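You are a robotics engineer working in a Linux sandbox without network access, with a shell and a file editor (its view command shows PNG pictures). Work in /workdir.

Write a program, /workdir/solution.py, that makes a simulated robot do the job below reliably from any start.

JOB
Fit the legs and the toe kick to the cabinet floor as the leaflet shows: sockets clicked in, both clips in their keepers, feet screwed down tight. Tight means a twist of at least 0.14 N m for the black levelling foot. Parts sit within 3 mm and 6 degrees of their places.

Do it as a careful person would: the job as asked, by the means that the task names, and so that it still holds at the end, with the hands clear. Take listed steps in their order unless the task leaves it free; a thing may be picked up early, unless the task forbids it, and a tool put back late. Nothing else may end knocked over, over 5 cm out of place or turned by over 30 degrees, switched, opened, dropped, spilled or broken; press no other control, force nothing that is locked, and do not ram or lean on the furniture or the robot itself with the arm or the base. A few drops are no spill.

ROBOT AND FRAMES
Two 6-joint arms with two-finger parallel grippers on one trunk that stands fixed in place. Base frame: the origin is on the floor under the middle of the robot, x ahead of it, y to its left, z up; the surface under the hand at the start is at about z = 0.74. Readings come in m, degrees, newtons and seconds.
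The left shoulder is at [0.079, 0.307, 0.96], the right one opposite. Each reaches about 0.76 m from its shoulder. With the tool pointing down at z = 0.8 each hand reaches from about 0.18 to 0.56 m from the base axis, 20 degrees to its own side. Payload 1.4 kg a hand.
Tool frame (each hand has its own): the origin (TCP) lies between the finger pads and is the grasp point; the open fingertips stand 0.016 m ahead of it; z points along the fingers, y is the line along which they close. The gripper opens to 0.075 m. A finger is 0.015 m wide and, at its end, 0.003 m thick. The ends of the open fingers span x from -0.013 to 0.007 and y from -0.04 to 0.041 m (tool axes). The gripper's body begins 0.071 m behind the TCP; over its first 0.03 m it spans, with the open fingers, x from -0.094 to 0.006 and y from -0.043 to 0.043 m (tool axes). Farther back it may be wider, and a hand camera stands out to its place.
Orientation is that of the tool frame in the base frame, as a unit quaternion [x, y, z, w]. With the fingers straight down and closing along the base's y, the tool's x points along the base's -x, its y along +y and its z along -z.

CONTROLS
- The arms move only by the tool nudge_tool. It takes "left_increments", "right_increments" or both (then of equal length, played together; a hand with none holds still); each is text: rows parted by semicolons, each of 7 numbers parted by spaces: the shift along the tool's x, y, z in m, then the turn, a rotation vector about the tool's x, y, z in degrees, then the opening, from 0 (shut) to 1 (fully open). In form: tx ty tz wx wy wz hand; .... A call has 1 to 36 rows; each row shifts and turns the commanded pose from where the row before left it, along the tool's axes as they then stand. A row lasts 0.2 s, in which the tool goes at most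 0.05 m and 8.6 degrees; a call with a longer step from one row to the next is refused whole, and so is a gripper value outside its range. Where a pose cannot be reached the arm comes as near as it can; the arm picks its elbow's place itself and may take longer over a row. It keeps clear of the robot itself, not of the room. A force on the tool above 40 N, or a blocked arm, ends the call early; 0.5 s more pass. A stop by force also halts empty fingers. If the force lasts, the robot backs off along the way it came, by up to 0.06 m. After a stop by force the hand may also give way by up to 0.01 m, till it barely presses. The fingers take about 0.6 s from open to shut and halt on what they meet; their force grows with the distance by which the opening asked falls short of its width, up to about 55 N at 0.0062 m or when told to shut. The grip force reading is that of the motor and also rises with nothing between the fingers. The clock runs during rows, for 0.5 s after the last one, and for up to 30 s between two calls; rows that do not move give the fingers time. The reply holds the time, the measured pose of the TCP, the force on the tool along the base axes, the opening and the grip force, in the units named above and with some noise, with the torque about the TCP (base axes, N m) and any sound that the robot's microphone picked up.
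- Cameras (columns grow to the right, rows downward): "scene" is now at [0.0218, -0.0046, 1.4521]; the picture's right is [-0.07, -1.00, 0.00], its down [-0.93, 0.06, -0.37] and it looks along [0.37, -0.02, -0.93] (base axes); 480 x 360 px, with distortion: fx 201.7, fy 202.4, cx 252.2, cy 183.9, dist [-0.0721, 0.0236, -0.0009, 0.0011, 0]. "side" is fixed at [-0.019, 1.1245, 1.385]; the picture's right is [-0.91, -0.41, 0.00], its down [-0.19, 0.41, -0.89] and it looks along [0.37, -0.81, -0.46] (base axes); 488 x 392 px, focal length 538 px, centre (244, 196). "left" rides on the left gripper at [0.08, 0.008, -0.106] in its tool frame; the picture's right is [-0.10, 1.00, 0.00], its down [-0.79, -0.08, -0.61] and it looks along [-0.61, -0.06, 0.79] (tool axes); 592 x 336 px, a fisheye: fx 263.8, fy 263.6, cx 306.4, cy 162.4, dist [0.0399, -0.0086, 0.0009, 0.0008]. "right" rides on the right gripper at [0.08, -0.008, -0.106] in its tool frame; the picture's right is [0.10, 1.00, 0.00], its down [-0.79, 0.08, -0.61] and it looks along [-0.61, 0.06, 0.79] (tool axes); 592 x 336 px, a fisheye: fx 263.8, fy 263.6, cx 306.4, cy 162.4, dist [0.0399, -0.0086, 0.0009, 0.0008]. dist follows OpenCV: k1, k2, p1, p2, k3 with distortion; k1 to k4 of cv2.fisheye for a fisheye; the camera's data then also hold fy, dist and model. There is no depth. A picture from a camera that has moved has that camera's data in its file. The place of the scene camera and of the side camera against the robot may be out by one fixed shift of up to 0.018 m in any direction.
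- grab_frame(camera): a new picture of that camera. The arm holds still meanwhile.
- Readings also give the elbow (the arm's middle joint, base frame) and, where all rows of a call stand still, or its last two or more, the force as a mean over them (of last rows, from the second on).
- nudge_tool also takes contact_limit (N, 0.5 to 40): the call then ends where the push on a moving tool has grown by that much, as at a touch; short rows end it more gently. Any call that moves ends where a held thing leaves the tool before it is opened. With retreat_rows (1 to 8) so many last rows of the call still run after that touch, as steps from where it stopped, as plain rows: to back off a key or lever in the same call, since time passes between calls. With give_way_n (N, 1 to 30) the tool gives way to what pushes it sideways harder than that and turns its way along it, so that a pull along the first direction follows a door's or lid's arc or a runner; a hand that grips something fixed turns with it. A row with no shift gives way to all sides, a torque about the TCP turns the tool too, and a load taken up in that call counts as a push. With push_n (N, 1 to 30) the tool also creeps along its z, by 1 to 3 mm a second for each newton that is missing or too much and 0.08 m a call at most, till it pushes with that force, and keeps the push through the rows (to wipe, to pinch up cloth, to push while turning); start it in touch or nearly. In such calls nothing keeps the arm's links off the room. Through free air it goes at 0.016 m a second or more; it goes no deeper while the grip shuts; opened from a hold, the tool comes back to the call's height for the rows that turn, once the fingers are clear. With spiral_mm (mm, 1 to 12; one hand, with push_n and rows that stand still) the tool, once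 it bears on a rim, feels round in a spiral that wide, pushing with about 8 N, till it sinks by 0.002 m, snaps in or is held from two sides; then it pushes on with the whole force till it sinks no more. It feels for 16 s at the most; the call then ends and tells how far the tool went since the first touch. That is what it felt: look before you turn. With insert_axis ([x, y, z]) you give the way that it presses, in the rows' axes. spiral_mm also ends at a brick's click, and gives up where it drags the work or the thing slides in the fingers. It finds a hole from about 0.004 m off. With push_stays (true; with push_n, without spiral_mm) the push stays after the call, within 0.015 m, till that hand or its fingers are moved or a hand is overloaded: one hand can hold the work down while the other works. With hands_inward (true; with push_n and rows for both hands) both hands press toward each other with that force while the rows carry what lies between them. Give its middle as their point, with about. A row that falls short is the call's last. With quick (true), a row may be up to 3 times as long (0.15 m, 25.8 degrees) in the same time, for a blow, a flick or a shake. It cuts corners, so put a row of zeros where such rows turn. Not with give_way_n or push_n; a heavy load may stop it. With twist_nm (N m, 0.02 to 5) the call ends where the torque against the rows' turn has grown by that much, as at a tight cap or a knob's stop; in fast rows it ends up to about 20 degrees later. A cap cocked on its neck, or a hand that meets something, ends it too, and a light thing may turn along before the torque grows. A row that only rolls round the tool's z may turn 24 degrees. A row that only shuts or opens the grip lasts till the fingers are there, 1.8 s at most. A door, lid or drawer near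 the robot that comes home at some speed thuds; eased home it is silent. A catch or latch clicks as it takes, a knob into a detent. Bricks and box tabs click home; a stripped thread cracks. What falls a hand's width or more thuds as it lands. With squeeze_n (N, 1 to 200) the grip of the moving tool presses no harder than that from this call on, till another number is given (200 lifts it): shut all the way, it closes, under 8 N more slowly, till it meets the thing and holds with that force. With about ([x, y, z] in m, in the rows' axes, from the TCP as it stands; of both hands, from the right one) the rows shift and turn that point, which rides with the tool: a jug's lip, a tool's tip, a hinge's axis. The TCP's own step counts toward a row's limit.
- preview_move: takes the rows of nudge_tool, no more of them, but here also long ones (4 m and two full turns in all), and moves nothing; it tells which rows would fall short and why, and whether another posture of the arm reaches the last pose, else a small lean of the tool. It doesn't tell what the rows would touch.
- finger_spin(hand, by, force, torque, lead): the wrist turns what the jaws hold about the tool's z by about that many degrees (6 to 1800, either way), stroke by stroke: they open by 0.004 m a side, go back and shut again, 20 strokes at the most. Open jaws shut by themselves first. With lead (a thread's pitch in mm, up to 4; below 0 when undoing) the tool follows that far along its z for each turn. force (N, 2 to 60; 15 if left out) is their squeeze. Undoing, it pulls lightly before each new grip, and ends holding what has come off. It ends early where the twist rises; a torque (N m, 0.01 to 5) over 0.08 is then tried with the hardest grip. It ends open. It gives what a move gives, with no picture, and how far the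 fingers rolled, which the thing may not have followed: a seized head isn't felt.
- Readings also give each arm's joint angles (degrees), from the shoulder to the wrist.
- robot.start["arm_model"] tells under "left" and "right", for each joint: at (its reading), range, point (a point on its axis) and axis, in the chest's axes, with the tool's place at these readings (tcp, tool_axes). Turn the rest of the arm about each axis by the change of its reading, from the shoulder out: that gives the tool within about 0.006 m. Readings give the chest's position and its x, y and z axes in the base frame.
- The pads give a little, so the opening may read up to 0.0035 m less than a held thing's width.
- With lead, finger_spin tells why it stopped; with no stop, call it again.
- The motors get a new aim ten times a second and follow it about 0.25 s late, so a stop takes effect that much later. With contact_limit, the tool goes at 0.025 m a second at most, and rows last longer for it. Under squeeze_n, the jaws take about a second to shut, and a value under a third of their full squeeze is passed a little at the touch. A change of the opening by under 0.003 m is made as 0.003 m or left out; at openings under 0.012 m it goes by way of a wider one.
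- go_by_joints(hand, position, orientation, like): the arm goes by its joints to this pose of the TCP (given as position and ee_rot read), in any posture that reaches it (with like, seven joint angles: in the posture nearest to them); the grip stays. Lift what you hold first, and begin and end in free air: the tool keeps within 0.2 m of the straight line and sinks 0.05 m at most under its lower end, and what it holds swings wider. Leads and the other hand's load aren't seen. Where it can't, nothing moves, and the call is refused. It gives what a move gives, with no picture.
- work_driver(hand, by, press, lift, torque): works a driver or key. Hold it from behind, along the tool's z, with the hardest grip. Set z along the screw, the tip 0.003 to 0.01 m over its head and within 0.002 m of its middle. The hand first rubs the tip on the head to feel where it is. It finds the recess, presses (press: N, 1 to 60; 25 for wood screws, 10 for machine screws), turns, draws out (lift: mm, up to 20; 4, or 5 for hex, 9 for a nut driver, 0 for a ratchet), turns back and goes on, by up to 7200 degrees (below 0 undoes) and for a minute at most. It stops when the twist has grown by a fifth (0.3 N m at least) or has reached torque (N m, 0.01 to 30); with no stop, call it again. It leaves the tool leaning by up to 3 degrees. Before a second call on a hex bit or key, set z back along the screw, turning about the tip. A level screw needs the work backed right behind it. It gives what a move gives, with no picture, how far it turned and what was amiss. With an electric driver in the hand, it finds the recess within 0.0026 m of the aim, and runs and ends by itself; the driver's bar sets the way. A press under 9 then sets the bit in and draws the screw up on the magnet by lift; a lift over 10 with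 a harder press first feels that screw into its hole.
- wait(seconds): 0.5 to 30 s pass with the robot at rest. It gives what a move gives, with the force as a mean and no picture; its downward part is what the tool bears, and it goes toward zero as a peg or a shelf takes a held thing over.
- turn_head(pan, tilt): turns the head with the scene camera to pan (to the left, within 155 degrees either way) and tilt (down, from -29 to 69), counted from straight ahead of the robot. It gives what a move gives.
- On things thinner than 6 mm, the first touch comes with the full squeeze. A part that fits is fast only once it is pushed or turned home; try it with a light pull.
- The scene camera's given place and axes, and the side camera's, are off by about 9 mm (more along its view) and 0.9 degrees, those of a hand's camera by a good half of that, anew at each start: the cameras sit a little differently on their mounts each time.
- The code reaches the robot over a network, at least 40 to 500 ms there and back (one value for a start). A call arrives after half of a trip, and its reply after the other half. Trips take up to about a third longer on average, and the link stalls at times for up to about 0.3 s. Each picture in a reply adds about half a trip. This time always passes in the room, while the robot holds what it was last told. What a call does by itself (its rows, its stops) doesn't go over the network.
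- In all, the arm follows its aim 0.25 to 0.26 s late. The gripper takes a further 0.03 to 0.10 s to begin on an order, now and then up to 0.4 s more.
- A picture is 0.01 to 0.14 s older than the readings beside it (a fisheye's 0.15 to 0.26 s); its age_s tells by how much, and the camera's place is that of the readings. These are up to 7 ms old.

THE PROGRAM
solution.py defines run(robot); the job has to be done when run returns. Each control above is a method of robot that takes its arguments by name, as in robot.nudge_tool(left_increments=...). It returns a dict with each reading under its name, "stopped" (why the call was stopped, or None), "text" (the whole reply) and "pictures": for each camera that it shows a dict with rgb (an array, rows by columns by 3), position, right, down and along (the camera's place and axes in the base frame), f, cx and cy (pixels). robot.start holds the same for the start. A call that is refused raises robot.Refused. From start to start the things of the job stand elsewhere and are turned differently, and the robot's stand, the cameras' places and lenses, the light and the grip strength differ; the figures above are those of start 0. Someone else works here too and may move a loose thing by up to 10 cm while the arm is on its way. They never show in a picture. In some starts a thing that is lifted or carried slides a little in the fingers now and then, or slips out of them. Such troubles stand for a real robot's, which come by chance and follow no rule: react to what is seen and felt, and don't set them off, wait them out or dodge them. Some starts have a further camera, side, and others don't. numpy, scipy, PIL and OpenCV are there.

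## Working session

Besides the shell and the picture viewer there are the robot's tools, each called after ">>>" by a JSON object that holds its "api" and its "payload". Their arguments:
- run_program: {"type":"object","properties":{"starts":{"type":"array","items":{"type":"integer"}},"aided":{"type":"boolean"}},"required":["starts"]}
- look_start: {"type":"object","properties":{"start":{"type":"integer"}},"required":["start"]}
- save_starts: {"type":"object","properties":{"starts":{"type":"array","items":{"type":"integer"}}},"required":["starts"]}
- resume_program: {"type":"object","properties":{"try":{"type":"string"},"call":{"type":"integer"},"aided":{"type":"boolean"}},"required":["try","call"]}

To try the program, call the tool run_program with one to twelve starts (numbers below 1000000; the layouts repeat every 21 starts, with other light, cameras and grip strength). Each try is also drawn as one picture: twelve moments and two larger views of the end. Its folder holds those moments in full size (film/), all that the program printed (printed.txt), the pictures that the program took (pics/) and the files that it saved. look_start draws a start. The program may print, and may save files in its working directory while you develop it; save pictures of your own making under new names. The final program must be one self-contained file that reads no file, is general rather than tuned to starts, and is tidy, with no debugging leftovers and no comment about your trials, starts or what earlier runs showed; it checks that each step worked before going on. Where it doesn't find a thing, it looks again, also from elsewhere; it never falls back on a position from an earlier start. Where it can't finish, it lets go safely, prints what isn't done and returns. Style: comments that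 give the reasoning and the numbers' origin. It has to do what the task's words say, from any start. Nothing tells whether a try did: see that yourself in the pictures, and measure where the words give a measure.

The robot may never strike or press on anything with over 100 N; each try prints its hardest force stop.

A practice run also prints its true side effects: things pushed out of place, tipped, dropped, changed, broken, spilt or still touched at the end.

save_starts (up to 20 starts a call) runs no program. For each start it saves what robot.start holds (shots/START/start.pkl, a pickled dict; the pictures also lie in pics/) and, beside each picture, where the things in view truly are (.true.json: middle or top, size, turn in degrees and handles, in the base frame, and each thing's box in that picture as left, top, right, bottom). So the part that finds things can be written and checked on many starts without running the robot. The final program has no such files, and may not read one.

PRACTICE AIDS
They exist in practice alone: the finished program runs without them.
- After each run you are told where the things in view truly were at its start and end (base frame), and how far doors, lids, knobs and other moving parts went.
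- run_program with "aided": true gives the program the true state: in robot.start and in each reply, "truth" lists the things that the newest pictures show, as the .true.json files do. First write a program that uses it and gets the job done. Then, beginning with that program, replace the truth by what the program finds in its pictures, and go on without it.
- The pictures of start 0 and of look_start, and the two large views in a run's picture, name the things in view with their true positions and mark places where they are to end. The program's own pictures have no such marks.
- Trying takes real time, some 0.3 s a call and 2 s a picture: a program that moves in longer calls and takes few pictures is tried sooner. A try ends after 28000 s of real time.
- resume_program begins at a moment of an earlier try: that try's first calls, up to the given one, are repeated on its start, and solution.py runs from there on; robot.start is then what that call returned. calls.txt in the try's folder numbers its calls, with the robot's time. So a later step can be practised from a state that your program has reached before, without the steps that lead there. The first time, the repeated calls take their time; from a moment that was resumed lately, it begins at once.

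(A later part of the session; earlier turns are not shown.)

```bash
cd /workdir; cat src/p3_vision.py src/p4_kinds.py
```

```text
# ---------------------------------------------------------------------------------- pictures
# A tone is log brightness, log red/green and log blue/green. Counted from the tone of the
# green mat it hardly changes with light or camera. Middle and width of each class, measured:

TONES = np.array([[0, 0, 0], [0.45, 0.29, -0.18], [-0.85, 0.115, 0.135], [0, 0.11, 0.14],
                  [-0.4, -0.33, 0.52], [-0.5, 0.24, 0.11], [0.9, 0.13, 0.12], [-0.5, 0.115, 0.135]])
TONE_WIDTHS = np.array([[0.5, 0.05, 0.05], [0.5, 0.06, 0.08], [0.4, 0.05, 0.05], [0.35, 0.05, 0.05],
                        [0.7, 0.14, 0.13], [0.45, 0.05, 0.05], [0.3, 0.05, 0.06]])
# Colour differences are small but steady, so they weigh more in an edge than brightness.
TONE_WEIGHT = np.array([1, 2.5, 2], np.float32)
# Blur and rounded edges make every part look smaller by so many pixels all round.
ROUNDED = 0.35


def lookup(image, uv):
    """The image's values at an array of points."""
    flat = uv.reshape(-1, 2).astype(np.float32)
    rows = np.vstack([flat, np.zeros((-len(flat) % 512, 2), np.float32)]).reshape(-1, 512, 2)
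    values = cv2.remap(image, rows, None, cv2.INTER_LINEAR, borderMode=cv2.BORDER_REPLICATE)
    return values.reshape((-1,) + image.shape[2:])[:len(flat)].reshape(uv.shape[:-1] + image.shape[2:])


def disc(radius):
    return cv2.getStructuringElement(cv2.MORPH_ELLIPSE, (2 * radius + 1,) * 2)


class View:
    """A picture with its lens. Given is the camera's pose as told, pose as calibrated."""

    def __init__(self, picture, mat=None):
        self.rgb = picture["rgb"].astype(np.float32)
        self.size = np.array(self.rgb.shape[1::-1])
        self.focal = np.array([picture["f"], picture.get("fy", picture["f"])])
        self.centre = np.array([picture["cx"], picture["cy"]])
        self.fisheye = picture.get("model") == "fisheye"
        self.dist = np.array(picture.get("dist", np.zeros(5)), float)
        u, _, vt = np.linalg.svd(np.c_[picture["right"], picture["down"], picture["along"]])
        self.given = shift(picture["position"])
        self.given[:3, :3] = u @ vt
        self.pose = self.given

        logs = np.log(cv2.GaussianBlur(self.rgb, (0, 0), 0.6) + 8)
        tone = np.stack([logs.mean(-1), logs[..., 0] - logs[..., 1], logs[..., 2] - logs[..., 1]], -1)
        self.tone = tone * TONE_WEIGHT
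        tone[..., 1:] = cv2.GaussianBlur(tone[..., 1:], (0, 0), 0.7)
        red, blue = tone[::3, ::3, 1], tone[::3, ::3, 2]
        green = (red + blue < -0.14) & (np.abs(red - blue) < 0.22)
        # Close to the panel too little of the mat shows; then the camera's last value serves.
        self.mat = np.median(tone[::3, ::3][green], 0) if mat is None or green.mean() > 0.06 else mat
        tone -= self.mat
        odds = np.stack([-((tone - t.astype(np.float32)) ** 2) @ (0.5 / w ** 2).astype(np.float32)
                         for t, w in zip(TONES, TONE_WIDTHS)])
        odds = np.exp(np.maximum(odds - odds.max(0), -30))
        self.classes = odds / odds.sum(0)
        self.cache = {}

    def likeness(self, shape):
        return np.tensordot(shape.looks, self.classes, 1)

    def layers(self, shape, blur):
        """Tone, and likeness to the shape's colour as a fourth layer."""
        key = (shape.looks.tobytes(), blur)
        if key not in self.cache:
            self.cache[key] = (cv2.GaussianBlur(self.layers(shape, 0), (0, 0), blur) if blur
                               else np.dstack([self.tone, self.likeness(shape)]))
        return self.cache[key]

    def pixels(self, points):
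        """Where points of the camera's frame show."""
        k, xy = self.dist, points[..., :2]
        if self.fisheye:
            r = norm(xy) + 1e-12
            a = np.arctan2(r, points[..., 2])
            flat = xy * (a * np.polyval([*k[3::-1], 1], np.minimum(a * a, 2)) / r)[..., None]
        else:
            xy = xy / np.maximum(points[..., 2:], 0.05)
            r2 = np.minimum((xy ** 2).sum(-1, keepdims=True), 2.5)
            flat = xy * (np.polyval([k[4], k[1], k[0], 1], r2) + 2 * xy @ k[[3, 2], None]) \
                + r2 * k[[3, 2]]
        return flat * self.focal + self.centre

    def rays(self, uv):
        """Unit rays through pixels, in the camera's frame."""
        wanted = (uv - self.centre) / self.focal
        flat = wanted
        for _ in range(6):
            r = norm(flat)[..., None] + 1e-12
            ray = np.concatenate([flat * np.sin(r) / r, np.cos(r)] if self.fisheye
                                 else [flat, np.ones_like(r)], -1)
            flat = flat + wanted - (self.pixels(ray) - self.centre) / self.focal
        return unit(ray)

    def show(self, points):
        """Where points of the base frame show."""
        return self.pixels(carry(inverse(self.pose), points))

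    def on_level(self, uv, z):
        """Where the rays through pixels meet a level plane."""
        rays = self.rays(uv) @ self.pose[:3, :3].T
        return self.pose[:3, 3] + rays * (z - self.pose[2, 3]) / np.minimum(rays[..., 2:], -0.02)

    def inside(self, uv, margin=4):
        within = np.all((uv > margin) & (uv < self.size - 1 - margin), -1)
        # The fisheye's picture circle ends about 290 px from its centre.
        return within & (norm(uv - self.centre) < 289 - margin) if self.fisheye else within

    def silhouette(self, shape, X, corner=(0, 0), size=None):
        """Mask of a shape at X (camera frame), in the whole picture or a window of it."""
        mask = np.zeros(tuple(self.size if size is None else size)[::-1], np.uint8)
        for solid in shape.solids:
            points = carry(X, solid.points)
            uv = self.pixels(points[points[:, 2] > 0]) - corner
            if len(uv) > 2:
                cv2.fillConvexPoly(mask, cv2.convexHull(np.round(uv * 8).astype(np.int32)), 1, shift=3)
        return mask

    def cover(self, bodies, margin):
        """Mask of what the bodies cover, with a margin of some pixels."""
        if "rays" not in self.cache:
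            self.cache["rays"] = self.rays(np.dstack(np.meshgrid(*(np.arange(0.5, n, 2) for n in self.size))))
        rays = self.cache["rays"]
        mask = np.uint8(cast(bodies, rays.reshape(-1, 3))[2] >= 0).reshape(rays.shape[:2])
        return cv2.dilate(np.kron(mask, np.ones((2, 2), np.uint8)), disc(margin)) > 0


class Outline:
    """Points on the edges that a shape at X (camera frame) shows among other bodies."""

    def __init__(self, view, shape, X, others, clear):
        R, eye = X[:3, :3], inverse(X)[:3, 3]
        step = max(2 * norm(carry(X, shape.middle)) / view.focal[0], shape.radius / 70)
        runs = [run for solid in shape.solids for run in solid.edges(eye, step)]
        local, tangent = (np.vstack(part) for part in zip(*runs))
        points = carry(X, local)
        uv = view.pixels(points)
        m = view.inside(uv) & (points[:, 2] > 0.02)
        local, tangent, points, uv = local[m], tangent[m], points[m], uv[m]
        along = (view.pixels(points + 1e-4 * tangent @ R.T) - uv) / 1e-4
        weight = np.minimum(norm(along) * step / 2, 2)
        along = unit(along)
        across = along[:, ::-1] * [1, -1]

        # A ray just to either side tells whether the edge is seen, and what meets there.
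        rays = view.rays(np.vstack([uv + across / 4, uv - across / 4]))
        depth, stuff, who, normal = (a.reshape((2, len(uv)) + a.shape[1:])
                                     for a in cast([(shape, X), *others], rays))
        distance = norm(points)
        pixel = distance / view.focal[0]
        same = stuff[0] == stuff[1]
        seen = (depth.min(0) > distance - 4 * pixel) \
            & ((who == 0) & (np.abs(depth - distance) < 6 * pixel)).any(0) \
            & ~(same & ((normal[0] * normal[1]).sum(-1) > 0.9) & (np.ptp(depth, axis=0) < 0.004))
        # What stands in front is not known exactly, so keep some pixels clear of it.
        k = np.flatnonzero(seen)
        around = np.vstack([uv[k] + clear * v[k] for v in (across, -across, along, -along)])
        seen[k] = cast(others, view.rays(around))[0].reshape(4, -1).min(0) > distance[k] - 0.004

        # Against the unknown background the shape's own colour has to end; between two known
        # stuffs the tone has to step their way; at a crease any step will do, but counts less.
        contrast = (TONES[stuff[0]] - TONES[stuff[1]]) * TONE_WEIGHT
        self.inward = ((who[1] < 0).astype(float) - (who[0] < 0))[seen]
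        self.own = ((who[0] == 0).astype(float) - (who[1] == 0))[seen]
        self.signed = (norm(contrast) > 0.55)[seen] & (self.inward == 0)
        self.contrast = unit(contrast)[seen]
        self.weight = weight[seen] * np.where(self.signed | (self.inward != 0), 1, 0.4)
        self.uv, self.across, self.local = uv[seen], across[seen], local[seen]
        # How each point moves in the picture with a twist of the shape.
        slide = np.stack([view.pixels(points[seen] + 1e-5 * axis) - self.uv for axis in R.T], -1) / 1e-5
        self.motion = np.concatenate([slide, np.cross(self.local[:, None], slide)], -1)
        self.normal_motion = np.einsum("ni,nik->nk", self.across, self.motion)

    def evidence(self, steps, some=slice(None)):
        """How well steps of the four layers, across the edge, suit the points."""
        size = norm(steps[..., :3])
        signed = 1.5 * (steps[..., :3] * self.contrast[some]).sum(-1) - 0.5 * size
        inward = self.inward[some]
        return np.where(inward != 0, size * np.clip(3 * steps[..., 3] * inward, 0, 1),
                        np.where(self.signed[some], np.maximum(signed, 0), size))

    def snap(self, view, shape, reach):
        """Offset to the best edge within reach of each point, and its strength from 0 to 1."""
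        at = np.arange(-reach - 1, reach + 1.01, 0.25)
        uv = self.uv + at[:, None, None] * self.across
        along = self.across[:, ::-1] * [1, -1]

        def steps(image):
            profile = sum(lookup(image, uv + k * along) for k in (-1, 0, 1)) / 3
            return profile[8:] - profile[:-8]

        at, e = at[4:-4, None], self.evidence(steps(view.layers(shape, 0)))
        peak = np.zeros(e.shape, bool)
        peak[1:-1] = (e[1:-1] >= e[:-2]) & (e[1:-1] > e[2:])
        value = peak * e / (e + 0.15) * np.exp(-0.5 * (at / reach) ** 2)
        best = value.argmax(0), np.arange(len(self.uv))
        # The logarithm pulls an edge to its dark side, so the place comes from plain values.
        plain = steps(view.rgb)
        plain = (plain * unit(plain[best])).sum(-1) * (np.abs(at - at[best[0], 0]) < 1.01)
        top = np.maximum(plain - 0.7 * plain.max(0), 0) + 1e-9
        offset = (top * at).sum(0) / top.sum(0) - ROUNDED * self.own
        return offset, (value[best] > 0) * e[best] ** 2 / (e[best] ** 2 + 0.012)


class Fit:
    """The pose X (camera frame) near a guess at which a shape's outline suits the picture.

    Quality is the share of the outline that lies on edges, support that share's length in
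    points, info the inverse covariance that the picture alone gives.
    """

    def __init__(self, view, shape, guess, cov, others=(), clear=2, seed=0):
        self.view, self.shape, self.guess, self.others, self.clear = view, shape, guess, others, clear
        values, vectors = np.linalg.eigh(cov)
        # The search runs in z, which is counted in standard deviations of the guess.
        self.scale = vectors * np.sqrt(np.maximum(values, 0))
        self.quality = self.support = self.score = 0
        self.info = np.zeros((6, 6))
        if self.move(np.zeros(6)) and self.search(np.random.default_rng(seed)):
            self.refine()

    def move(self, z):
        self.z, self.X = z, self.guess @ twist(self.scale @ z)
        self.outline = Outline(self.view, self.shape, self.X, self.others, self.clear)
        return len(self.outline.uv) >= 10

    def search(self, rng):
        """Random search, coarse to fine, on ever less blurred pictures."""
        o = self.outline
        moves = o.normal_motion @ self.scale
        values, axes = np.linalg.eigh(moves.T @ (moves * o.weight[:, None]) / o.weight.sum())
        pixels = np.sqrt(np.maximum(values, 1e-9))
        reach, count = 1.3 * pixels[-1], 800
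        while reach > 1:
            o = self.outline
            blur = float(np.clip(np.round(reach / 2) / 2, 1, 4))
            image = self.view.layers(self.shape, blur)
            some = slice(None, None, 1 + len(o.uv) // 150)
            motion, side = (o.motion[some] @ self.scale).reshape(-1, 6).T, blur * o.across[some]

            def value(dz):
                uv = o.uv[some] + (dz @ motion).reshape(len(dz), -1, 2)
                e = o.evidence(lookup(image, uv + side) - lookup(image, uv - side), some)
                return (e / (e + 0.25)) @ o.weight[some] / o.weight[some].sum() \
                    - 0.004 * ((self.z + dz) ** 2).sum(1)

            width = np.minimum(1.2, reach / pixels) * (pixels > blur / 2)
            tries = np.vstack([np.zeros(6), rng.normal(size=(count, 6)) * width @ axes.T])
            for narrow in (1, 0.5):
                best = tries[np.argsort(-value(tries))[:6]]
                near = rng.normal(size=(180, 6)) * np.minimum(width, narrow * blur / pixels) @ axes.T
                tries = np.vstack([best, np.repeat(best, 30, 0) + near])
            if not self.move(self.z + tries[value(tries).argmax()]):
                return False
            reach, count = reach / 3, 250
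        return True

    def refine(self):
        """Robust least squares on the distances to the nearest edges."""
        for reach in (2.5, 1.75, 1.75):
            o = self.outline
            offset, strength = o.snap(self.view, self.shape, reach)
            moves, dz = o.normal_motion @ self.scale, np.zeros(6)
            for width in (1.5, 1, 0.7, 0.7):
                w = 1.5 * o.weight * strength / (1 + ((offset - moves @ dz) / width) ** 2) ** 2
                dz = np.linalg.solve(moves.T @ (moves * w[:, None]) + np.eye(6),
                                     moves.T @ (w * offset) - self.z)
            if reach < 2 and np.abs(moves @ dz).max() < 0.4:
                self.z = self.z + dz
                self.X = self.guess @ twist(self.scale @ self.z)
                break
            if not self.move(self.z + dz):
                return
        self.support = o.weight @ (strength * np.exp(-0.5 * ((offset - moves @ dz) / 0.8) ** 2))
        self.quality = self.support / o.weight.sum()
        self.score = self.quality - 0.003 * self.z @ self.z
        self.info = o.normal_motion.T @ (o.normal_motion * w[:, None])

    def colours(self):
        """Of the pixels that the shape should cover: the share that has its colours, the share
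        that nothing hides, and how much of their shading its faces explain."""
        view, shape = self.view, self.shape
        uv = np.argwhere(view.silhouette(shape, self.X))[:, ::-1]
        uv = uv[view.inside(uv)]
        uv = uv[::1 + len(uv) // 900]
        rays = view.rays(uv.astype(float))
        depth, stuff, who, normal = cast([(shape, self.X)], rays)
        seen = (who == 0) & (depth < cast(self.others, rays)[0] + 0.002)
        if seen.sum() < 8:
            return 0, 0, 0
        classes, tone = (layer[uv[seen, 1], uv[seen, 0]] for layer in (view.classes.transpose(1, 2, 0), view.tone))
        # Only where the shape has several stuffs does it matter which lies where.
        right = np.where(stuff[seen] == WOOD, classes[:, WOOD] + 0.4 * classes[:, BROWN],
                         classes @ shape.looks - shape.looks[WOOD] * classes[:, WOOD])
        # Pixels on the outline are mixed with the background and say nothing of the shading.
        pure = (right > 0.9) & (cv2.erode(view.silhouette(shape, self.X), disc(2))[uv[seen, 1], uv[seen, 0]] > 0)
        faces, light = np.c_[normal[seen][pure], np.ones(pure.sum())], tone[pure, 0]
        shading = 1 - (light - faces @ np.linalg.lstsq(faces, light, rcond=None)[0]).var() / (light.var() + 1e-4) \
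            if pure.sum() > 30 else 0
        return right.mean(), seen.sum() / (who == 0).sum(), shading

    def narrowed(self, cov):
        """What is left of a covariance after this fit; neighbouring points share their errors."""
        return np.linalg.solve(cov @ self.info / 3 + np.eye(6), cov)


def best_fit(view, shape, guess, cov, others=(), clear=2, enough=0.62):
    """A fit that is repeated with other random draws unless it is plainly good."""
    fits = []
    while len(fits) < 3 and not (fits and max(f.score for f in fits) > enough):
        fits.append(Fit(view, shape, guess, cov, others, clear, seed=len(fits)))
    return max(fits, key=lambda f: f.score)


# ------------------------------------------------------------------------------------ grasps

# The middle of the pads' last 16 mm, in the tool frame: this point goes on the part.
PAD = mm(-2, 0, 8)
FULL_OPENING = 0.075


def grid(x, y, z, step):
    """Points that fill a box (mm)."""
    axes = [np.linspace(a, b, int(np.ceil(abs(b - a) / step)) + 1) for a, b in (x, y, z)]
    return mm(*itertools.product(*axes))


def finger_points():
    """Points on a finger's outside, closer together toward the tip."""
    sections = np.array(FINGER_SECTIONS)[::-1]
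    rings = []
    for z in (16.5, 12.5, 7, 0, -9, -20, -32, -45, -57, -66):
        back, front, thick = (np.interp(z, sections[:, 0], sections[:, k]) for k in (1, 2, 3))
        rings.append(grid((back, front), (0, thick), (z, z), 7 if z > -10 else 22))
    return np.vstack(rings)


FINGER_POINTS = finger_points()
CAMERA_PLACE = mm(80, 0, -106)
# Housing, wrist motors, and the camera (a 24 mm cube, on either side) with its stalk.
BODY_POINTS = np.vstack([grid((-94, 12), (-46, 46), (-101, -68), 36),
                         grid((-80, -8), (-36, 36), (-195, -125), 36),
                         grid((-120, -120), (-30, 30), (-195, -140), 60),
                         grid((30, 60), (0, 0), (-110, -110), 15),
                         carry(shift(CAMERA_PLACE) @ rot(1, -37.5),
                               grid((-12, 12), (-20, 20), (-24, 0), 24))])


def hand_points(opening):
    one = FINGER_POINTS + [0, opening / 2, 0]
    return np.vstack([one, one * [1, -1, 1], BODY_POINTS])


class Kind:
    """A kind of part: how it can lie and how it can be held.

    Order: how many turns about its z leave it the same (24 stands for round).
    Stroke: how far it goes down from its first touch to its seat (mm).
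    Rests: (turn from upright, period of its heading, how unusual it is).
    Pinches: (heading of the closing line, point between the pads in mm, width in mm, cost);
    those that cost more than 1 are too weak for fitting and serve to bring a part nearer.
    """

    def __init__(self, name, shape, count, order, stroke, rests, pinches):
        self.name, self.shape, self.count, self.stroke = name, shape, count, stroke / 1000
        self.alike = rot(2, np.arange(order) * 360 / order)
        self.rests = [(shift(-carry(R, shape.points)[:, 2].min() * UP) @ R, period, unusual)
                      for R, period, unusual in rests]
        self.points = np.vstack([run[0] for solid in shape.solids
                                 for run in solid.edges(UP, max(0.008, shape.radius / 12))])
        hulls = [ConvexHull(solid.points).equations for solid in shape.solids]
        grasps, widths, costs = [], [], []
        for (heading, point, width, cost), flip in itertools.product(pinches, (0, 180)):
            if (heading + flip) % 360 >= 360 / order:
                continue
            # Every way round the closing line on which the hand itself is clear of the part.
            ring = hand_pose(mm(*point), heading + flip - 90, np.arange(-180, 180, 7.5)) @ shift(-PAD)
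            cloud = carry(ring, hand_points(width / 1000 + 0.004))
            inside = [(cloud @ h[:, :3].T + h[:, 3]).max(-1).min(-1) < 0.0007 for h in hulls]
            for grasp in ring[~np.any(inside, 0)]:
                grasps.append(grasp)
                widths.append(width / 1000)
                costs.append(cost)
        self.grasps, self.widths, self.costs = np.array(grasps), np.array(widths), np.array(costs)

    def held_as(self, X, width):
        """This kind with only the one grasp in which a hand has it."""
        kind = copy.copy(self)
        kind.grasps, kind.widths, kind.costs = inverse(X)[None], np.array([width]), np.zeros(1)
        return kind

    def poses(self, step):
        """Its resting poses on a level at the origin, each with how unusual it is."""
        return [(rot(2, heading) @ R, unusual) for R, period, unusual in self.rests
                for heading in np.arange(0, period, step)]


LEVEL = np.eye(4)
# A socket balances on its pegs or leans on them and the plate's edge, by 31 degrees.
SOCKETS = Kind("socket", SOCKET, 4, 2, 11,
               [(LEVEL, 180, 0), (rot(0, 31), 360, 0.02), (rot(0, 92), 360, 0.08), (rot(0, 180), 180, 0.08)],
               [(0, (0, 0, 18), 42.4, 0), (90, (0, 0, 17), 42.4, 0.3)]
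               + [(0, (0, y, 18), 42.4, 3) for y in (-14, 14)]
               + [(90, (x, 0, 18), 42.4, 3) for x in (-14, 14)])
LEGS = Kind("leg", LEG, 4, 4, 16,
            [(LEVEL, 90, 0), (rot(0, 180), 90, 0.08)]
            + [(rot(0, 90) @ rot(2, roll), 360, 0.08) for roll in (0, 30, 60)],
            [(heading, (0, 0, 56), 32, 0) for heading in range(0, 90, 15)])
# A foot stands on its stud, or leans on stud and rim by 45 degrees.
FEET = Kind("foot", FOOT, 4, 24, 14.6,
            [(LEVEL, 1, 0), (rot(0, 45), 360, 0.05), (rot(0, 90), 360, 0.08), (rot(0, 180), 1, 0.1)],
            [(0, (0, 0, 24.5), 47.6, 0)])
CLIPS = Kind("clip", CLIP, 2, 1, 62,
             [(LEVEL, 360, 0), (rot(0, 180), 360, 0.08)]
             + [(rot(1, 90 * side) @ rot(2, 15 * side), 360, 0.08) for side in (1, -1)],
             [(heading, (0, 0, 12.5), 42.6, abs(heading) / 60) for heading in range(-45, 46, 15)]
             + [(0, (0, -36, 13), 20, 2)])
BOARDS = Kind("toe kick", BOARD, 1, 1, 0,
              [(LEVEL, 360, 0)],
              [(90, (x, 0, z), 16, abs(x) / 40 + (z - 60) / 60) for x in (-24, -12, 0, 12, 24) for z in (60, 72)])
SMALL_KINDS = (SOCKETS, LEGS, FEET, CLIPS)
LEAFLET_ORDER = (SOCKETS, LEGS, BOARDS, CLIPS, FEET)


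class Thing:
    """A part. X is its pose in its holder: the base (None), a hand or the panel."""

    def __init__(self, kind, X, cov, seen_from):
        self.kind, self.X, self.cov, self.holder = kind, X, cov, None
        self.seen_from, self.seen_in, self.done = seen_from, None, False

    @property
    def pose(self):
        return self.X if self.holder is None else self.holder.pose @ self.X

    @property
    def middle(self):
        return carry(self.pose, self.kind.shape.middle)

    @property
    def heading(self):
        return np.degrees(np.arctan2(self.pose[1, 0], self.pose[0, 0]))

    @property
    def tip(self):
        """Its lower end, in its holder's frame."""
        return carry(self.X, self.kind.shape.points[:, 2].min() * UP)

    def put(self, pose):
        self.X = pose if self.holder is None else inverse(self.holder.pose) @ pose

    def hand_to(self, holder):
        pose, self.holder = self.pose, holder
        self.put(pose)
```

```bash
cd /workdir; cat src/p5_world.py
```

```text
# ------------------------------------------------------------------------------- calibration

class Calibration:
    """A Kalman filter over all that is off: for each arm its base, its joints' fixed errors,
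    their errors that come and go with the posture, and the camera's mount; the head camera's
    mount; and the panel's pose. It also stands for the panel as the holder of fitted parts."""

    SIZE = 60
    FIXED = {"left": slice(0, 6), "right": slice(24, 30)}
    PASSING = {"left": slice(6, 12), "right": slice(30, 36)}
    BASE = {"left": slice(12, 18), "right": slice(36, 42)}
    MOUNT = {"left": slice(18, 24), "right": slice(42, 48), "scene": slice(48, 54)}
    PLACE = slice(54, 60)
    # Degrees. The task gives 2 to 6 at the fingertips; nearly all of it sits in the wrist.
    FIXED_SPREAD = np.array([0.5, 0.6, 0.6, 3, 3, 3])
    PASSING_SPREAD = np.array([0.07, 0.1, 0.1, 0.18, 0.18, 0.18])

    def __init__(self):
        self.x, self.P, self.panel = np.zeros(self.SIZE), np.zeros((self.SIZE,) * 2), None
        self.last_joints = {}
        for name in SIDES:
            self.restart(self.FIXED[name], np.diag(self.FIXED_SPREAD ** 2))
            self.restart(self.PASSING[name], np.diag(self.PASSING_SPREAD ** 2))
            self.restart(self.BASE[name], spread((12, 4, 4), (0.4, 0.5, 0.2)))
            self.restart(self.MOUNT[name], spread((3, 3, 6), 0.4))
        self.restart(self.MOUNT["scene"], spread((9, 9, 14), 0.9))

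    def restart(self, part, cov):
        self.x[part] = self.P[part] = self.P[:, part] = 0
        self.P[part, part] = cov

    def set_panel(self, X):
        self.panel = X
        self.restart(self.PLACE, spread((20, 20, 1), (0.1, 0.1, 3)))

    def loosen_panel(self, millimetres, degrees):
        self.P[self.PLACE, self.PLACE] += spread((millimetres, millimetres, 0), (0, 0, degrees))

    @property
    def pose(self):
        return self.panel @ twist(self.x[self.PLACE])

    def offsets(self, name, x=None):
        x = self.x if x is None else x
        return x[self.FIXED[name]] + x[self.PASSING[name]]

    def base(self, name, x=None):
        at = shoulder(SIDES[name])
        return shift(at) @ twist((self.x if x is None else x)[self.BASE[name]]) @ shift(-at)

    def correction(self, name, q, x=None):
        """What turns a pose as read into the true one."""
        read, true = tool_at(SIDES[name], [q, q + self.offsets(name, x)])
        return self.base(name, x) @ true @ inverse(read)

    def mounted(self, view, x=None):
        return view.given @ twist((self.x if x is None else x)[self.MOUNT[view.name]])

    def camera(self, view, x=None):
        if view.name not in SIDES:
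            return self.mounted(view, x)
        return self.correction(view.name, view.joints, x) @ self.mounted(view, x)

    def panel_in(self, view, x):
        return inverse(self.camera(view, x)) @ self.panel @ twist(x[self.PLACE])

    def base_in(self, view, x):
        return inverse(self.camera(view, x))

    def tool_in(self, view, x=None):
        return inverse(self.mounted(view, x)) @ view.tool

    def moved(self, name, q):
        """The passing errors are forgotten over some 30 degrees of travel."""
        keep = np.exp(-0.02 - norm(q - self.last_joints.get(name, q)) / 30)
        part = self.PASSING[name]
        self.last_joints[name] = q
        self.x[part] *= keep
        self.P[part] *= keep
        self.P[:, part] *= keep
        self.P[part, part] += (1 - keep ** 2) * np.diag(self.PASSING_SPREAD ** 2)

    def strained(self, name):
        """Under load the joints give way behind their sensors, by up to a degree."""
        self.P[self.PASSING[name], self.PASSING[name]] += np.diag((5 * self.PASSING_SPREAD) ** 2)

    def linear(self, predict, view, x):
        X, H = predict(view, x), np.zeros((6, self.SIZE))
        parts = [table[view.name] for table in (self.FIXED, self.PASSING, self.BASE, self.MOUNT)
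                 if view.name in table]
        for k in np.r_[(*parts, self.PLACE)]:
            D = inverse(X) @ predict(view, x + 1e-6 * np.eye(self.SIZE)[k])
            H[:, k] = D[[0, 1, 2, 2, 0, 1], [3, 3, 3, 1, 2, 0]] / 1e-6
        return X, H

    def expect(self, predict, view):
        """The pose in the camera that predict gives, and its covariance."""
        X, H = self.linear(predict, view, self.x)
        return X, H @ self.P @ H.T

    def learn(self, predict, view, fit):
        # Neighbouring edge points share their errors, hence half the information and a floor.
        noise = np.linalg.inv(fit.info / 2 + np.eye(6)) + spread_in(spread(0.15, 0.04), fit.X)
        x = self.x
        for _ in range(3):
            X, H = self.linear(predict, view, x)
            gain = self.P @ H.T @ np.linalg.inv(H @ self.P @ H.T + noise)
            before, x = x, self.x + gain @ (untwist(inverse(X) @ fit.X) + H @ (x - self.x))
            if np.abs(H @ (x - before)).max() < 0.005:
                break
        rest = np.eye(self.SIZE) - gain @ H
        self.x, self.P = x, rest @ self.P @ rest.T + gain @ noise @ gain.T
        view.pose = self.camera(view)


# ------------------------------------------------------------------------------- height maps
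# Seen from above, in cells of 2 mm; rows run along x.

CELL, MAP_CORNER, MAP_SHAPE = 0.002, np.array([-0.1, -0.85]), (575, 850)
MAP_XY = MAP_CORNER + CELL * np.stack(np.indices(MAP_SHAPE), -1)
# The slab that carries the arms; it can overhang the table.
PLATFORM = Shape([box((-74, 166), (-430, 430), (797, 857), BLACK)], DARK)


def cells(points):
    k = ((points[..., :2] - MAP_CORNER) / CELL + 0.5).astype(np.int32)
    return np.clip(k[..., 0], 0, MAP_SHAPE[0] - 1), np.clip(k[..., 1], 0, MAP_SHAPE[1] - 1)


def largest(mask):
    _, labels, stats, _ = cv2.connectedComponentsWithStats(mask.astype(np.uint8))
    return labels == 1 + stats[1:, cv2.CC_STAT_AREA].argmax() if len(stats) > 1 else labels > 0


def filled(mask):
    """The convex hull of a mask."""
    out = np.zeros(mask.shape, np.uint8)
    if mask.any():
        cv2.fillConvexPoly(out, cv2.convexHull(cv2.findNonZero(mask.astype(np.uint8))), 1)
    return out > 0


def stamp(heights, shape, X):
    """Raise a height map to the tops of a shape's solids."""
    for solid in shape.solids:
        points = carry(X, solid.points)
        hull = cv2.convexHull(np.stack(cells(points)[::-1], -1))
        x, y, w, h = cv2.boundingRect(hull)
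        patch = cv2.fillConvexPoly(np.zeros((h, w), np.float32), hull - np.int32([x, y]),
                                   float(points[:, 2].max()))
        np.maximum(heights[y:y + h, x:x + w], patch, out=heights[y:y + h, x:x + w])


class Obstacles:
    """A height map, widened by each of some clearances."""

    CLEARANCES = (0.002, 0.004, 0.008, 0.014, 0.022)

    def __init__(self, heights):
        self.maps = []
        for step in np.diff((0,) + self.CLEARANCES):
            heights = cv2.dilate(heights, disc(round(step / CELL)))
            self.maps.append(heights)

    def level(self, points, margin):
        """How many of the clearances each cloud keeps while it stays a margin above the map."""
        rows, columns = cells(points)
        flat, z = rows * MAP_SHAPE[1] + columns, points[..., 2] - margin
        level, alive = np.zeros(len(points), int), np.arange(len(points))
        for heights in self.maps:
            alive = alive[(z[alive] > heights.ravel()[flat[alive]]).all(-1)]
            level[alive] += 1
        return level


# ------------------------------------------------------------------------------------- scene

class Scene:
    """What is known of the table, and the ways to learn it from pictures."""

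    def __init__(self, robot):
        self.robot, self.calibration = robot, Calibration()
        self.arms, self.things, self.mats = {}, [], {}
        self.mat = self.fixed = None
        self.snapped, self.last_loss = False, np.array([0.2, 0, TABLE])

    @property
    def panel(self):
        return self.calibration.pose

    def loose(self, kind=None):
        return [t for t in self.things if t.holder is None and kind in (None, t.kind)]

    def missing(self):
        return [k for k in LEAFLET_ORDER if sum(t.kind is k for t in self.things) < k.count]

    def heights(self, without=()):
        heights = self.fixed.copy()
        stamp(heights, PANEL, self.panel)
        for thing in self.things:
            if thing not in without and thing.holder in (None, self.calibration):
                stamp(heights, thing.kind.shape, thing.pose)
        return heights

    def support(self, point):
        """Height of the level on which a thing at this point would rest."""
        x, y, _ = np.abs(carry(inverse(self.panel), point))
        return self.panel[2, 3] if x < 0.19 and y < 0.12 else TABLE

    def picture(self, name):
        view = View(self.robot.grab_frame(camera=name)["pictures"][name], self.mats.get(name))
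        view.name, self.mats[name] = name, view.mat
        if name in SIDES:
            arm = self.arms[name]
            view.joints, view.tool, view.width = arm.joints, arm.read_pose, arm.width
            self.calibration.moved(name, arm.joints)
        view.pose = self.calibration.camera(view)
        return view

    def standing(self, without=()):
        """All that is known, with its pose."""
        posed = [(PLATFORM, LEVEL)] + [(t.kind.shape, t.pose) for t in self.things if t not in without]
        if self.calibration.panel is not None and PANEL not in without:
            posed.append((PANEL, self.panel))
        return posed

    def bodies(self, view, without=()):
        """All that is known to stand in a picture, posed in its camera's frame."""
        posed = [(shape, inverse(view.pose) @ X) for shape, X in self.standing(without)]
        if view.name in SIDES:
            tool = self.calibration.tool_in(view)
            posed.append((HOUSING, tool))
            posed += [(FINGERS[s], tool @ shift([0, s * view.width / 2, 0])) for s in FINGERS]
        return [(shape, X) for shape, X in posed if carry(X, shape.middle)[2] > -shape.radius]

    # -- calibrating

    def see_fingers(self, view):
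        """The fingers' place in the picture tells how the camera sits on its mount."""
        X, cov = self.calibration.expect(self.calibration.tool_in, view)
        fit = best_fit(view, finger_pair(view.width), X, cov + spread(0.3, 0.1), [(HOUSING, X)], 10)
        if fit.quality > 0.45:
            self.calibration.learn(self.calibration.tool_in, view, fit)

    def see_platform(self, view):
        """The robot's own platform tells how the head camera sits."""
        X, cov = self.calibration.expect(self.calibration.base_in, view)
        fit = max((Fit(view, PLATFORM, X, 1.5 * cov, seed=seed) for seed in range(8)), key=lambda f: f.score)
        if fit.quality > 0.5:
            self.calibration.learn(self.calibration.base_in, view, fit)

    def fit_panel(self, view, slack=(0.3, 0.05)):
        X, cov = self.calibration.expect(self.calibration.panel_in, view)
        cov = 1.5 * cov + spread((slack[0], slack[0], 0.3), (0.05, 0.05, slack[1]))
        return best_fit(view, PANEL, X, cov, self.bodies(view, [PANEL]), 5, enough=0.55)

    def see_panel(self, view):
        """Calibrate on the panel, allowing for a shove if it is not where it was.
        None if too little of it can show in this picture."""
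        for slack in ((0.3, 0.05), (4, 1.5)):
            fit = self.fit_panel(view, slack)
            if fit.outline.weight.sum() < 40:
                return None
            if fit.quality > 0.45 and fit.score > 0.4:
                if slack[0] > 1:
                    self.calibration.loosen_panel(*slack)
                self.calibration.learn(self.calibration.panel_in, view, fit)
                return True
        return False

    # -- the whole table, from the head

    def from_above(self, view, layer, z):
        """A layer of the picture as a map of the level z."""
        uv = view.show(np.dstack([MAP_XY, np.full(MAP_SHAPE, z)])).astype(np.float32)
        return cv2.remap(layer.astype(np.float32), uv, None, cv2.INTER_LINEAR)

    def map_mat(self, view):
        """The mat, and the leaflet: the large white area that reaches into it from behind."""
        green = np.uint8(self.from_above(view, view.classes[MAT], TABLE) > 0.5)
        green = cv2.morphologyEx(green, cv2.MORPH_OPEN, disc(6))
        mat = filled(green & largest(cv2.dilate(green, disc(30))))
        # It may go on for some 6 cm where the platform hides it.
        hidden = self.from_above(view, view.cover([(PLATFORM, inverse(view.pose))], 3), TABLE) > 0.5
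        mat |= hidden & np.roll(mat, -30, 0)
        white = (self.from_above(view, view.classes[WHITE], TABLE) > 0.5) & mat & (MAP_XY[..., 0] > 0.4)
        self.leaflet = np.uint8(filled(largest(cv2.morphologyEx(np.uint8(white), cv2.MORPH_CLOSE, disc(3)))))
        self.mat = cv2.erode(np.uint8(mat), disc(5)) > cv2.dilate(self.leaflet, disc(3))

    def find_panel(self, view):
        """The best match of a wooden rectangle, then the way round that suits its holes."""
        wood = self.from_above(view, view.classes[WOOD], TABLE + PANEL_THICKNESS) * self.mat
        wood, matches = wood[::2, ::2].astype(np.float32), []
        for heading in range(0, 180, 3):
            x, y, _ = np.abs(carry(rot(2, -heading), grid((-240, 240), (-240, 240), (0, 0), 4))).T
            outside = np.maximum(x - 0.19, y - 0.12).reshape(121, 121)
            match = cv2.filter2D(wood, -1, np.float32(np.where(outside < 0, 1, -1.0 * (outside < 0.016))))
            matches.append((match.max(), heading, np.unravel_index(match.argmax(), match.shape)))
        _, heading, cell = max(matches)
        X = shift([*MAP_XY[::2, ::2][cell], TABLE + PANEL_THICKNESS]) @ rot(2, heading)
        holes = mm(*((x + peg, y, 0) for x, y in SOCKET_PLACES for peg in (-24, 24)))
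        cov, others = spread((4, 4, 8), (0.7, 0.7, 1.5)), self.bodies(view, [PANEL, *self.things])
        fit = best_fit(view, PANEL, inverse(view.pose) @ X, cov, others)
        if self.calibration.panel is None:
            half = min(rot(2, [0, 180]),
                       key=lambda R: lookup(view.tone, view.pixels(carry(fit.X @ R, holes)))[:, 0].sum())
        else:
            half = min(rot(2, [0, 180]), key=lambda R: gap(X @ R, self.panel)[1])
        fit = best_fit(view, PANEL, fit.X @ half, cov, others)
        if fit.quality < 0.35:
            raise Trouble("the panel is not to be seen")
        self.calibration.set_panel(X @ half)
        self.calibration.learn(self.calibration.panel_in, view, fit)

    def map_fixtures(self, view):
        """Heights of what never moves: the table, the wooden holders, leaflet and platform."""
        self.fixed = np.full(MAP_SHAPE, TABLE, np.float32)
        wood = view.classes[WOOD] * ~view.cover(self.bodies(view, self.loose(SOCKETS) + self.loose(FEET)), 3)
        wood = ((self.from_above(view, wood, TABLE + 0.012) > 0.5) & self.mat).astype(np.uint8)
        wood = cv2.morphologyEx(cv2.morphologyEx(wood, cv2.MORPH_OPEN, disc(3)), cv2.MORPH_CLOSE, disc(13))
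        # The sockets' rack is broad and 14 mm high, the feet's channel narrow and 19 mm.
        rack = cv2.dilate(cv2.morphologyEx(wood, cv2.MORPH_OPEN, disc(14)), disc(8))
        self.fixed += wood * np.where(rack, 0.014, 0.019)
        # The leaflet leans back by about 35 degrees and is 0.25 m high.
        behind = np.cumsum(cv2.dilate(self.leaflet, disc(2)), 0) * CELL
        behind = np.where(behind > 0, np.cumsum(behind > 0, 0) * CELL, 0)
        self.fixed += np.where(behind > 0, np.minimum(0.02 + 1.7 * behind, 0.3), 0)
        stamp(self.fixed, PLATFORM, LEVEL)

    # -- single things

    def see(self, view, thing, *slacks, least=0.42):
        """Measure a thing near its known pose. True if the picture bears it out. A wider slack
        is tried unless a narrower one has fitted plainly, and has to fit distinctly better."""
        guess, best = inverse(view.pose) @ thing.pose, None
        for slack in slacks:
            fit = best_fit(view, thing.kind.shape, guess, thing.cov + slack, self.bodies(view, [thing]), 3)
            # The board is glossy and takes on the colours around it.
            if fit.score > least and fit.support > 15 and fit.colours()[0] > (0.3 if thing.kind is BOARDS else 0.6):
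                best, least = (fit, thing.cov + slack), fit.score + 0.05
                if fit.score > 0.68:
                    break
        if best:
            fit, cov = best
            thing.put(view.pose @ fit.X)
            thing.cov = fit.narrowed(cov)
            thing.seen_from, thing.seen_in = norm(fit.X[:3, 3]), view
        return bool(best)

    def see_standing(self, view, thing, millimetres, degrees):
        """Measure a thing that is known to stand upright on the table or the panel."""
        X = thing.pose
        thing.put(shift([*X[:2, 3], self.support(X[:3, 3])]) @ rot(2, thing.heading))
        thing.cov[2:5] = thing.cov[:, 2:5] = 0
        return self.see(view, thing, spread((millimetres, millimetres, 0.5), (0.15, 0.15, degrees)), least=0.5)

    def unhidden(self, eye, thing, bodies):
        """Which of a thing's points these bodies leave in sight of an eye."""
        points = carry(inverse(eye) @ thing.pose, thing.kind.points)
        return cast([(shape, inverse(eye) @ X) for shape, X in bodies], unit(points))[0] > norm(points) - 0.003

    def in_view(self, view, thing):
        """The share of a thing that nothing known hides and that lies inside the picture."""
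        points = carry(inverse(view.pose) @ thing.pose, thing.kind.points)
        bodies = [(shape, view.pose @ X) for shape, X in self.bodies(view, [thing])]
        return (self.unhidden(view.pose, thing, bodies) & view.inside(view.pixels(points)) & (points[:, 2] > 0)).mean()

    def has_left(self, view, thing):
        """Whether a thing's place is in plain view and lacks its colour."""
        mask = view.silhouette(thing.kind.shape, inverse(view.pose) @ thing.pose) > 0
        return self.in_view(view, thing) > 0.6 and view.likeness(thing.kind.shape)[mask].mean() < 0.45

    def resting_slack(self, thing, millimetres, degrees):
        """Doubt about a resting thing: mostly in its place and heading."""
        return spread_in(spread((millimetres, millimetres, 1.5), (1, 1, degrees)),
                         inverse(upright(thing.pose)))

    def review(self, view, near=0.42):
        """Measure again the loose things in plain view, forget those that are not there, and
        find those that are missing."""
        for thing in sorted(self.loose(), key=lambda t: norm(t.middle - view.pose[:3, 3])):
            distance = norm(thing.middle - view.pose[:3, 3])
            shown = self.in_view(view, thing) if distance < near else 0
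            if thing.kind is BOARDS:
                if shown > 0.2:
                    self.see_standing(view, thing, 3, 1)
            # Kind and rest are decided anew whenever the camera has come much nearer.
            elif shown > 0.8 and (distance < 0.7 * thing.seen_from
                                  or not self.see(view, thing, self.resting_slack(thing, 2.5, 3), least=0.5)):
                self.things.remove(thing)
        self.find(view, SMALL_KINDS, near)
        # A leg, foot or clip that seems nearly upright is so exactly, as nothing could prop it.
        for thing in self.loose():
            if thing.seen_in is view and thing.kind in (LEGS, FEET, CLIPS) and tilt(thing.pose) < 9:
                middle = thing.kind.shape.middle
                thing.put(shift(thing.middle) @ rot(2, thing.heading) @ shift(-middle))

    def find(self, view, kinds, near):
        """Explain the blobs of these kinds' colours that no known thing accounts for."""
        uv = np.dstack(np.meshgrid(*(np.arange(1.5, n, 4) for n in view.size)))
        ground = view.on_level(uv, TABLE + 0.015)
        allowed = self.mat[cells(ground)] & view.inside(uv, 0) & (norm(ground - view.pose[:3, 3]) < near + 0.15)
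        allowed = np.kron(allowed, np.ones((4, 4), bool)) \
            & ~view.cover(self.bodies(view, [] if kinds == (BOARDS,) else [PANEL]), 2)
        tried = np.zeros_like(allowed)
        likeness = np.max([view.likeness(k.shape) for k in kinds], 0)
        for _ in range(24):
            mask = cv2.morphologyEx(np.uint8((likeness > 0.5) & allowed & ~tried), cv2.MORPH_OPEN,
                                    disc(3 if view.fisheye else 1))
            blob = largest(mask)
            if not blob.any():
                return
            centre = np.argwhere(blob).mean(0)[::-1]
            reach = norm(view.on_level(centre, TABLE + 0.02) - view.pose[:3, 3])
            # The smallest part, a clip on its side, shows some 900 square mm.
            small = blob.sum() * (reach / view.focal[0]) ** 2 < 4e-4
            thing = None if small or reach > near else self.explain(view, blob, allowed, kinds)
            if thing is None:
                tried |= blob
                continue
            thing.seen_in = view
            self.add(thing)
            allowed &= ~view.cover([(thing.kind.shape, inverse(view.pose) @ thing.pose)], 2)
            if kinds == (BOARDS,):
                return

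    def add(self, thing):
        """Two things cannot share a place; and one too many means that another has gone."""
        for old in self.loose():
            if norm(old.middle - thing.middle) < (0.06 if old.seen_from > 0.6 > thing.seen_from
                                                  and old.kind is thing.kind else 0.025):
                self.things.remove(old)
        self.things.append(thing)

    def explain(self, view, blob, allowed, kinds):
        """The kind and resting pose that best explain a blob, or a part of it."""
        x, y, w, h = cv2.boundingRect(np.uint8(blob))
        centre, to_camera = np.argwhere(blob).mean(0)[::-1], inverse(view.pose)
        floor = self.support(view.on_level(centre, TABLE + 0.03))
        others, fits = self.bodies(view), []
        for kind in kinds:
            shape, likeness = kind.shape, view.likeness(kind.shape)
            if (likeness[blob] > 0.7).mean() < 0.15:
                continue
            pixels = view.focal[0] / norm(view.on_level(centre, floor + 0.04) - view.pose[:3, 3])
            half = int(1.25 * shape.radius * pixels) + 2
            votes = np.pad((2 * likeness - 1) * allowed, half).astype(np.float32)
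            window, matches = votes[y:y + h + 2 * half, x:x + w + 2 * half], []
            for R, unusual in kind.poses(3 if kind is BOARDS else 15):
                middle = carry(R, shape.middle)

                def pose_at(uv):
                    return shift(view.on_level(uv, floor + middle[2]) - middle) @ R

                template = view.silhouette(shape, to_camera @ pose_at(centre), centre - half, (2 * half + 1,) * 2)
                match = cv2.matchTemplate(window, np.float32(template), cv2.TM_CCORR)
                _, most, _, at = cv2.minMaxLoc(match)
                matches.append((most / blob.sum() - unusual, unusual, pose_at(np.add(at, (x, y)) * 1.0)))
            chosen = []
            for value, unusual, X in sorted(matches, key=lambda m: -m[0]):
                if len(chosen) < 4 and all(min(gap(X @ S, Y)[1] for S in kind.alike) > 22 for Y in chosen):
                    chosen.append(X)
                    fits.append((value, unusual, kind, X))
        best = None
        for value, unusual, kind, X in sorted(fits, key=lambda f: -f[0])[:7]:
            turn = 2 if kind is BOARDS else 7
            cov = spread_in(spread((3, 3, 4), (2, 2, turn)), inverse(upright(X) @ shift(kind.shape.middle)))
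            fit = Fit(view, kind.shape, to_camera @ X, cov, others, 3)
            share, shown, shading = fit.colours()
            mask = view.silhouette(kind.shape, fit.X) * allowed
            value = ((2 * view.likeness(kind.shape) - 1) * mask).sum() / blob.sum()
            value = 0.7 * value + fit.score + 0.5 * share + 0.3 * shading - unusual
            if fit.score > 0.42 and share > 0.7 and shown > 0.55 and fit.support > 10 + 15 * view.fisheye \
                    and (best is None or value > best[0]):
                best = value, Thing(kind, view.pose @ fit.X, fit.narrowed(cov), norm(fit.X[:3, 3]))
```

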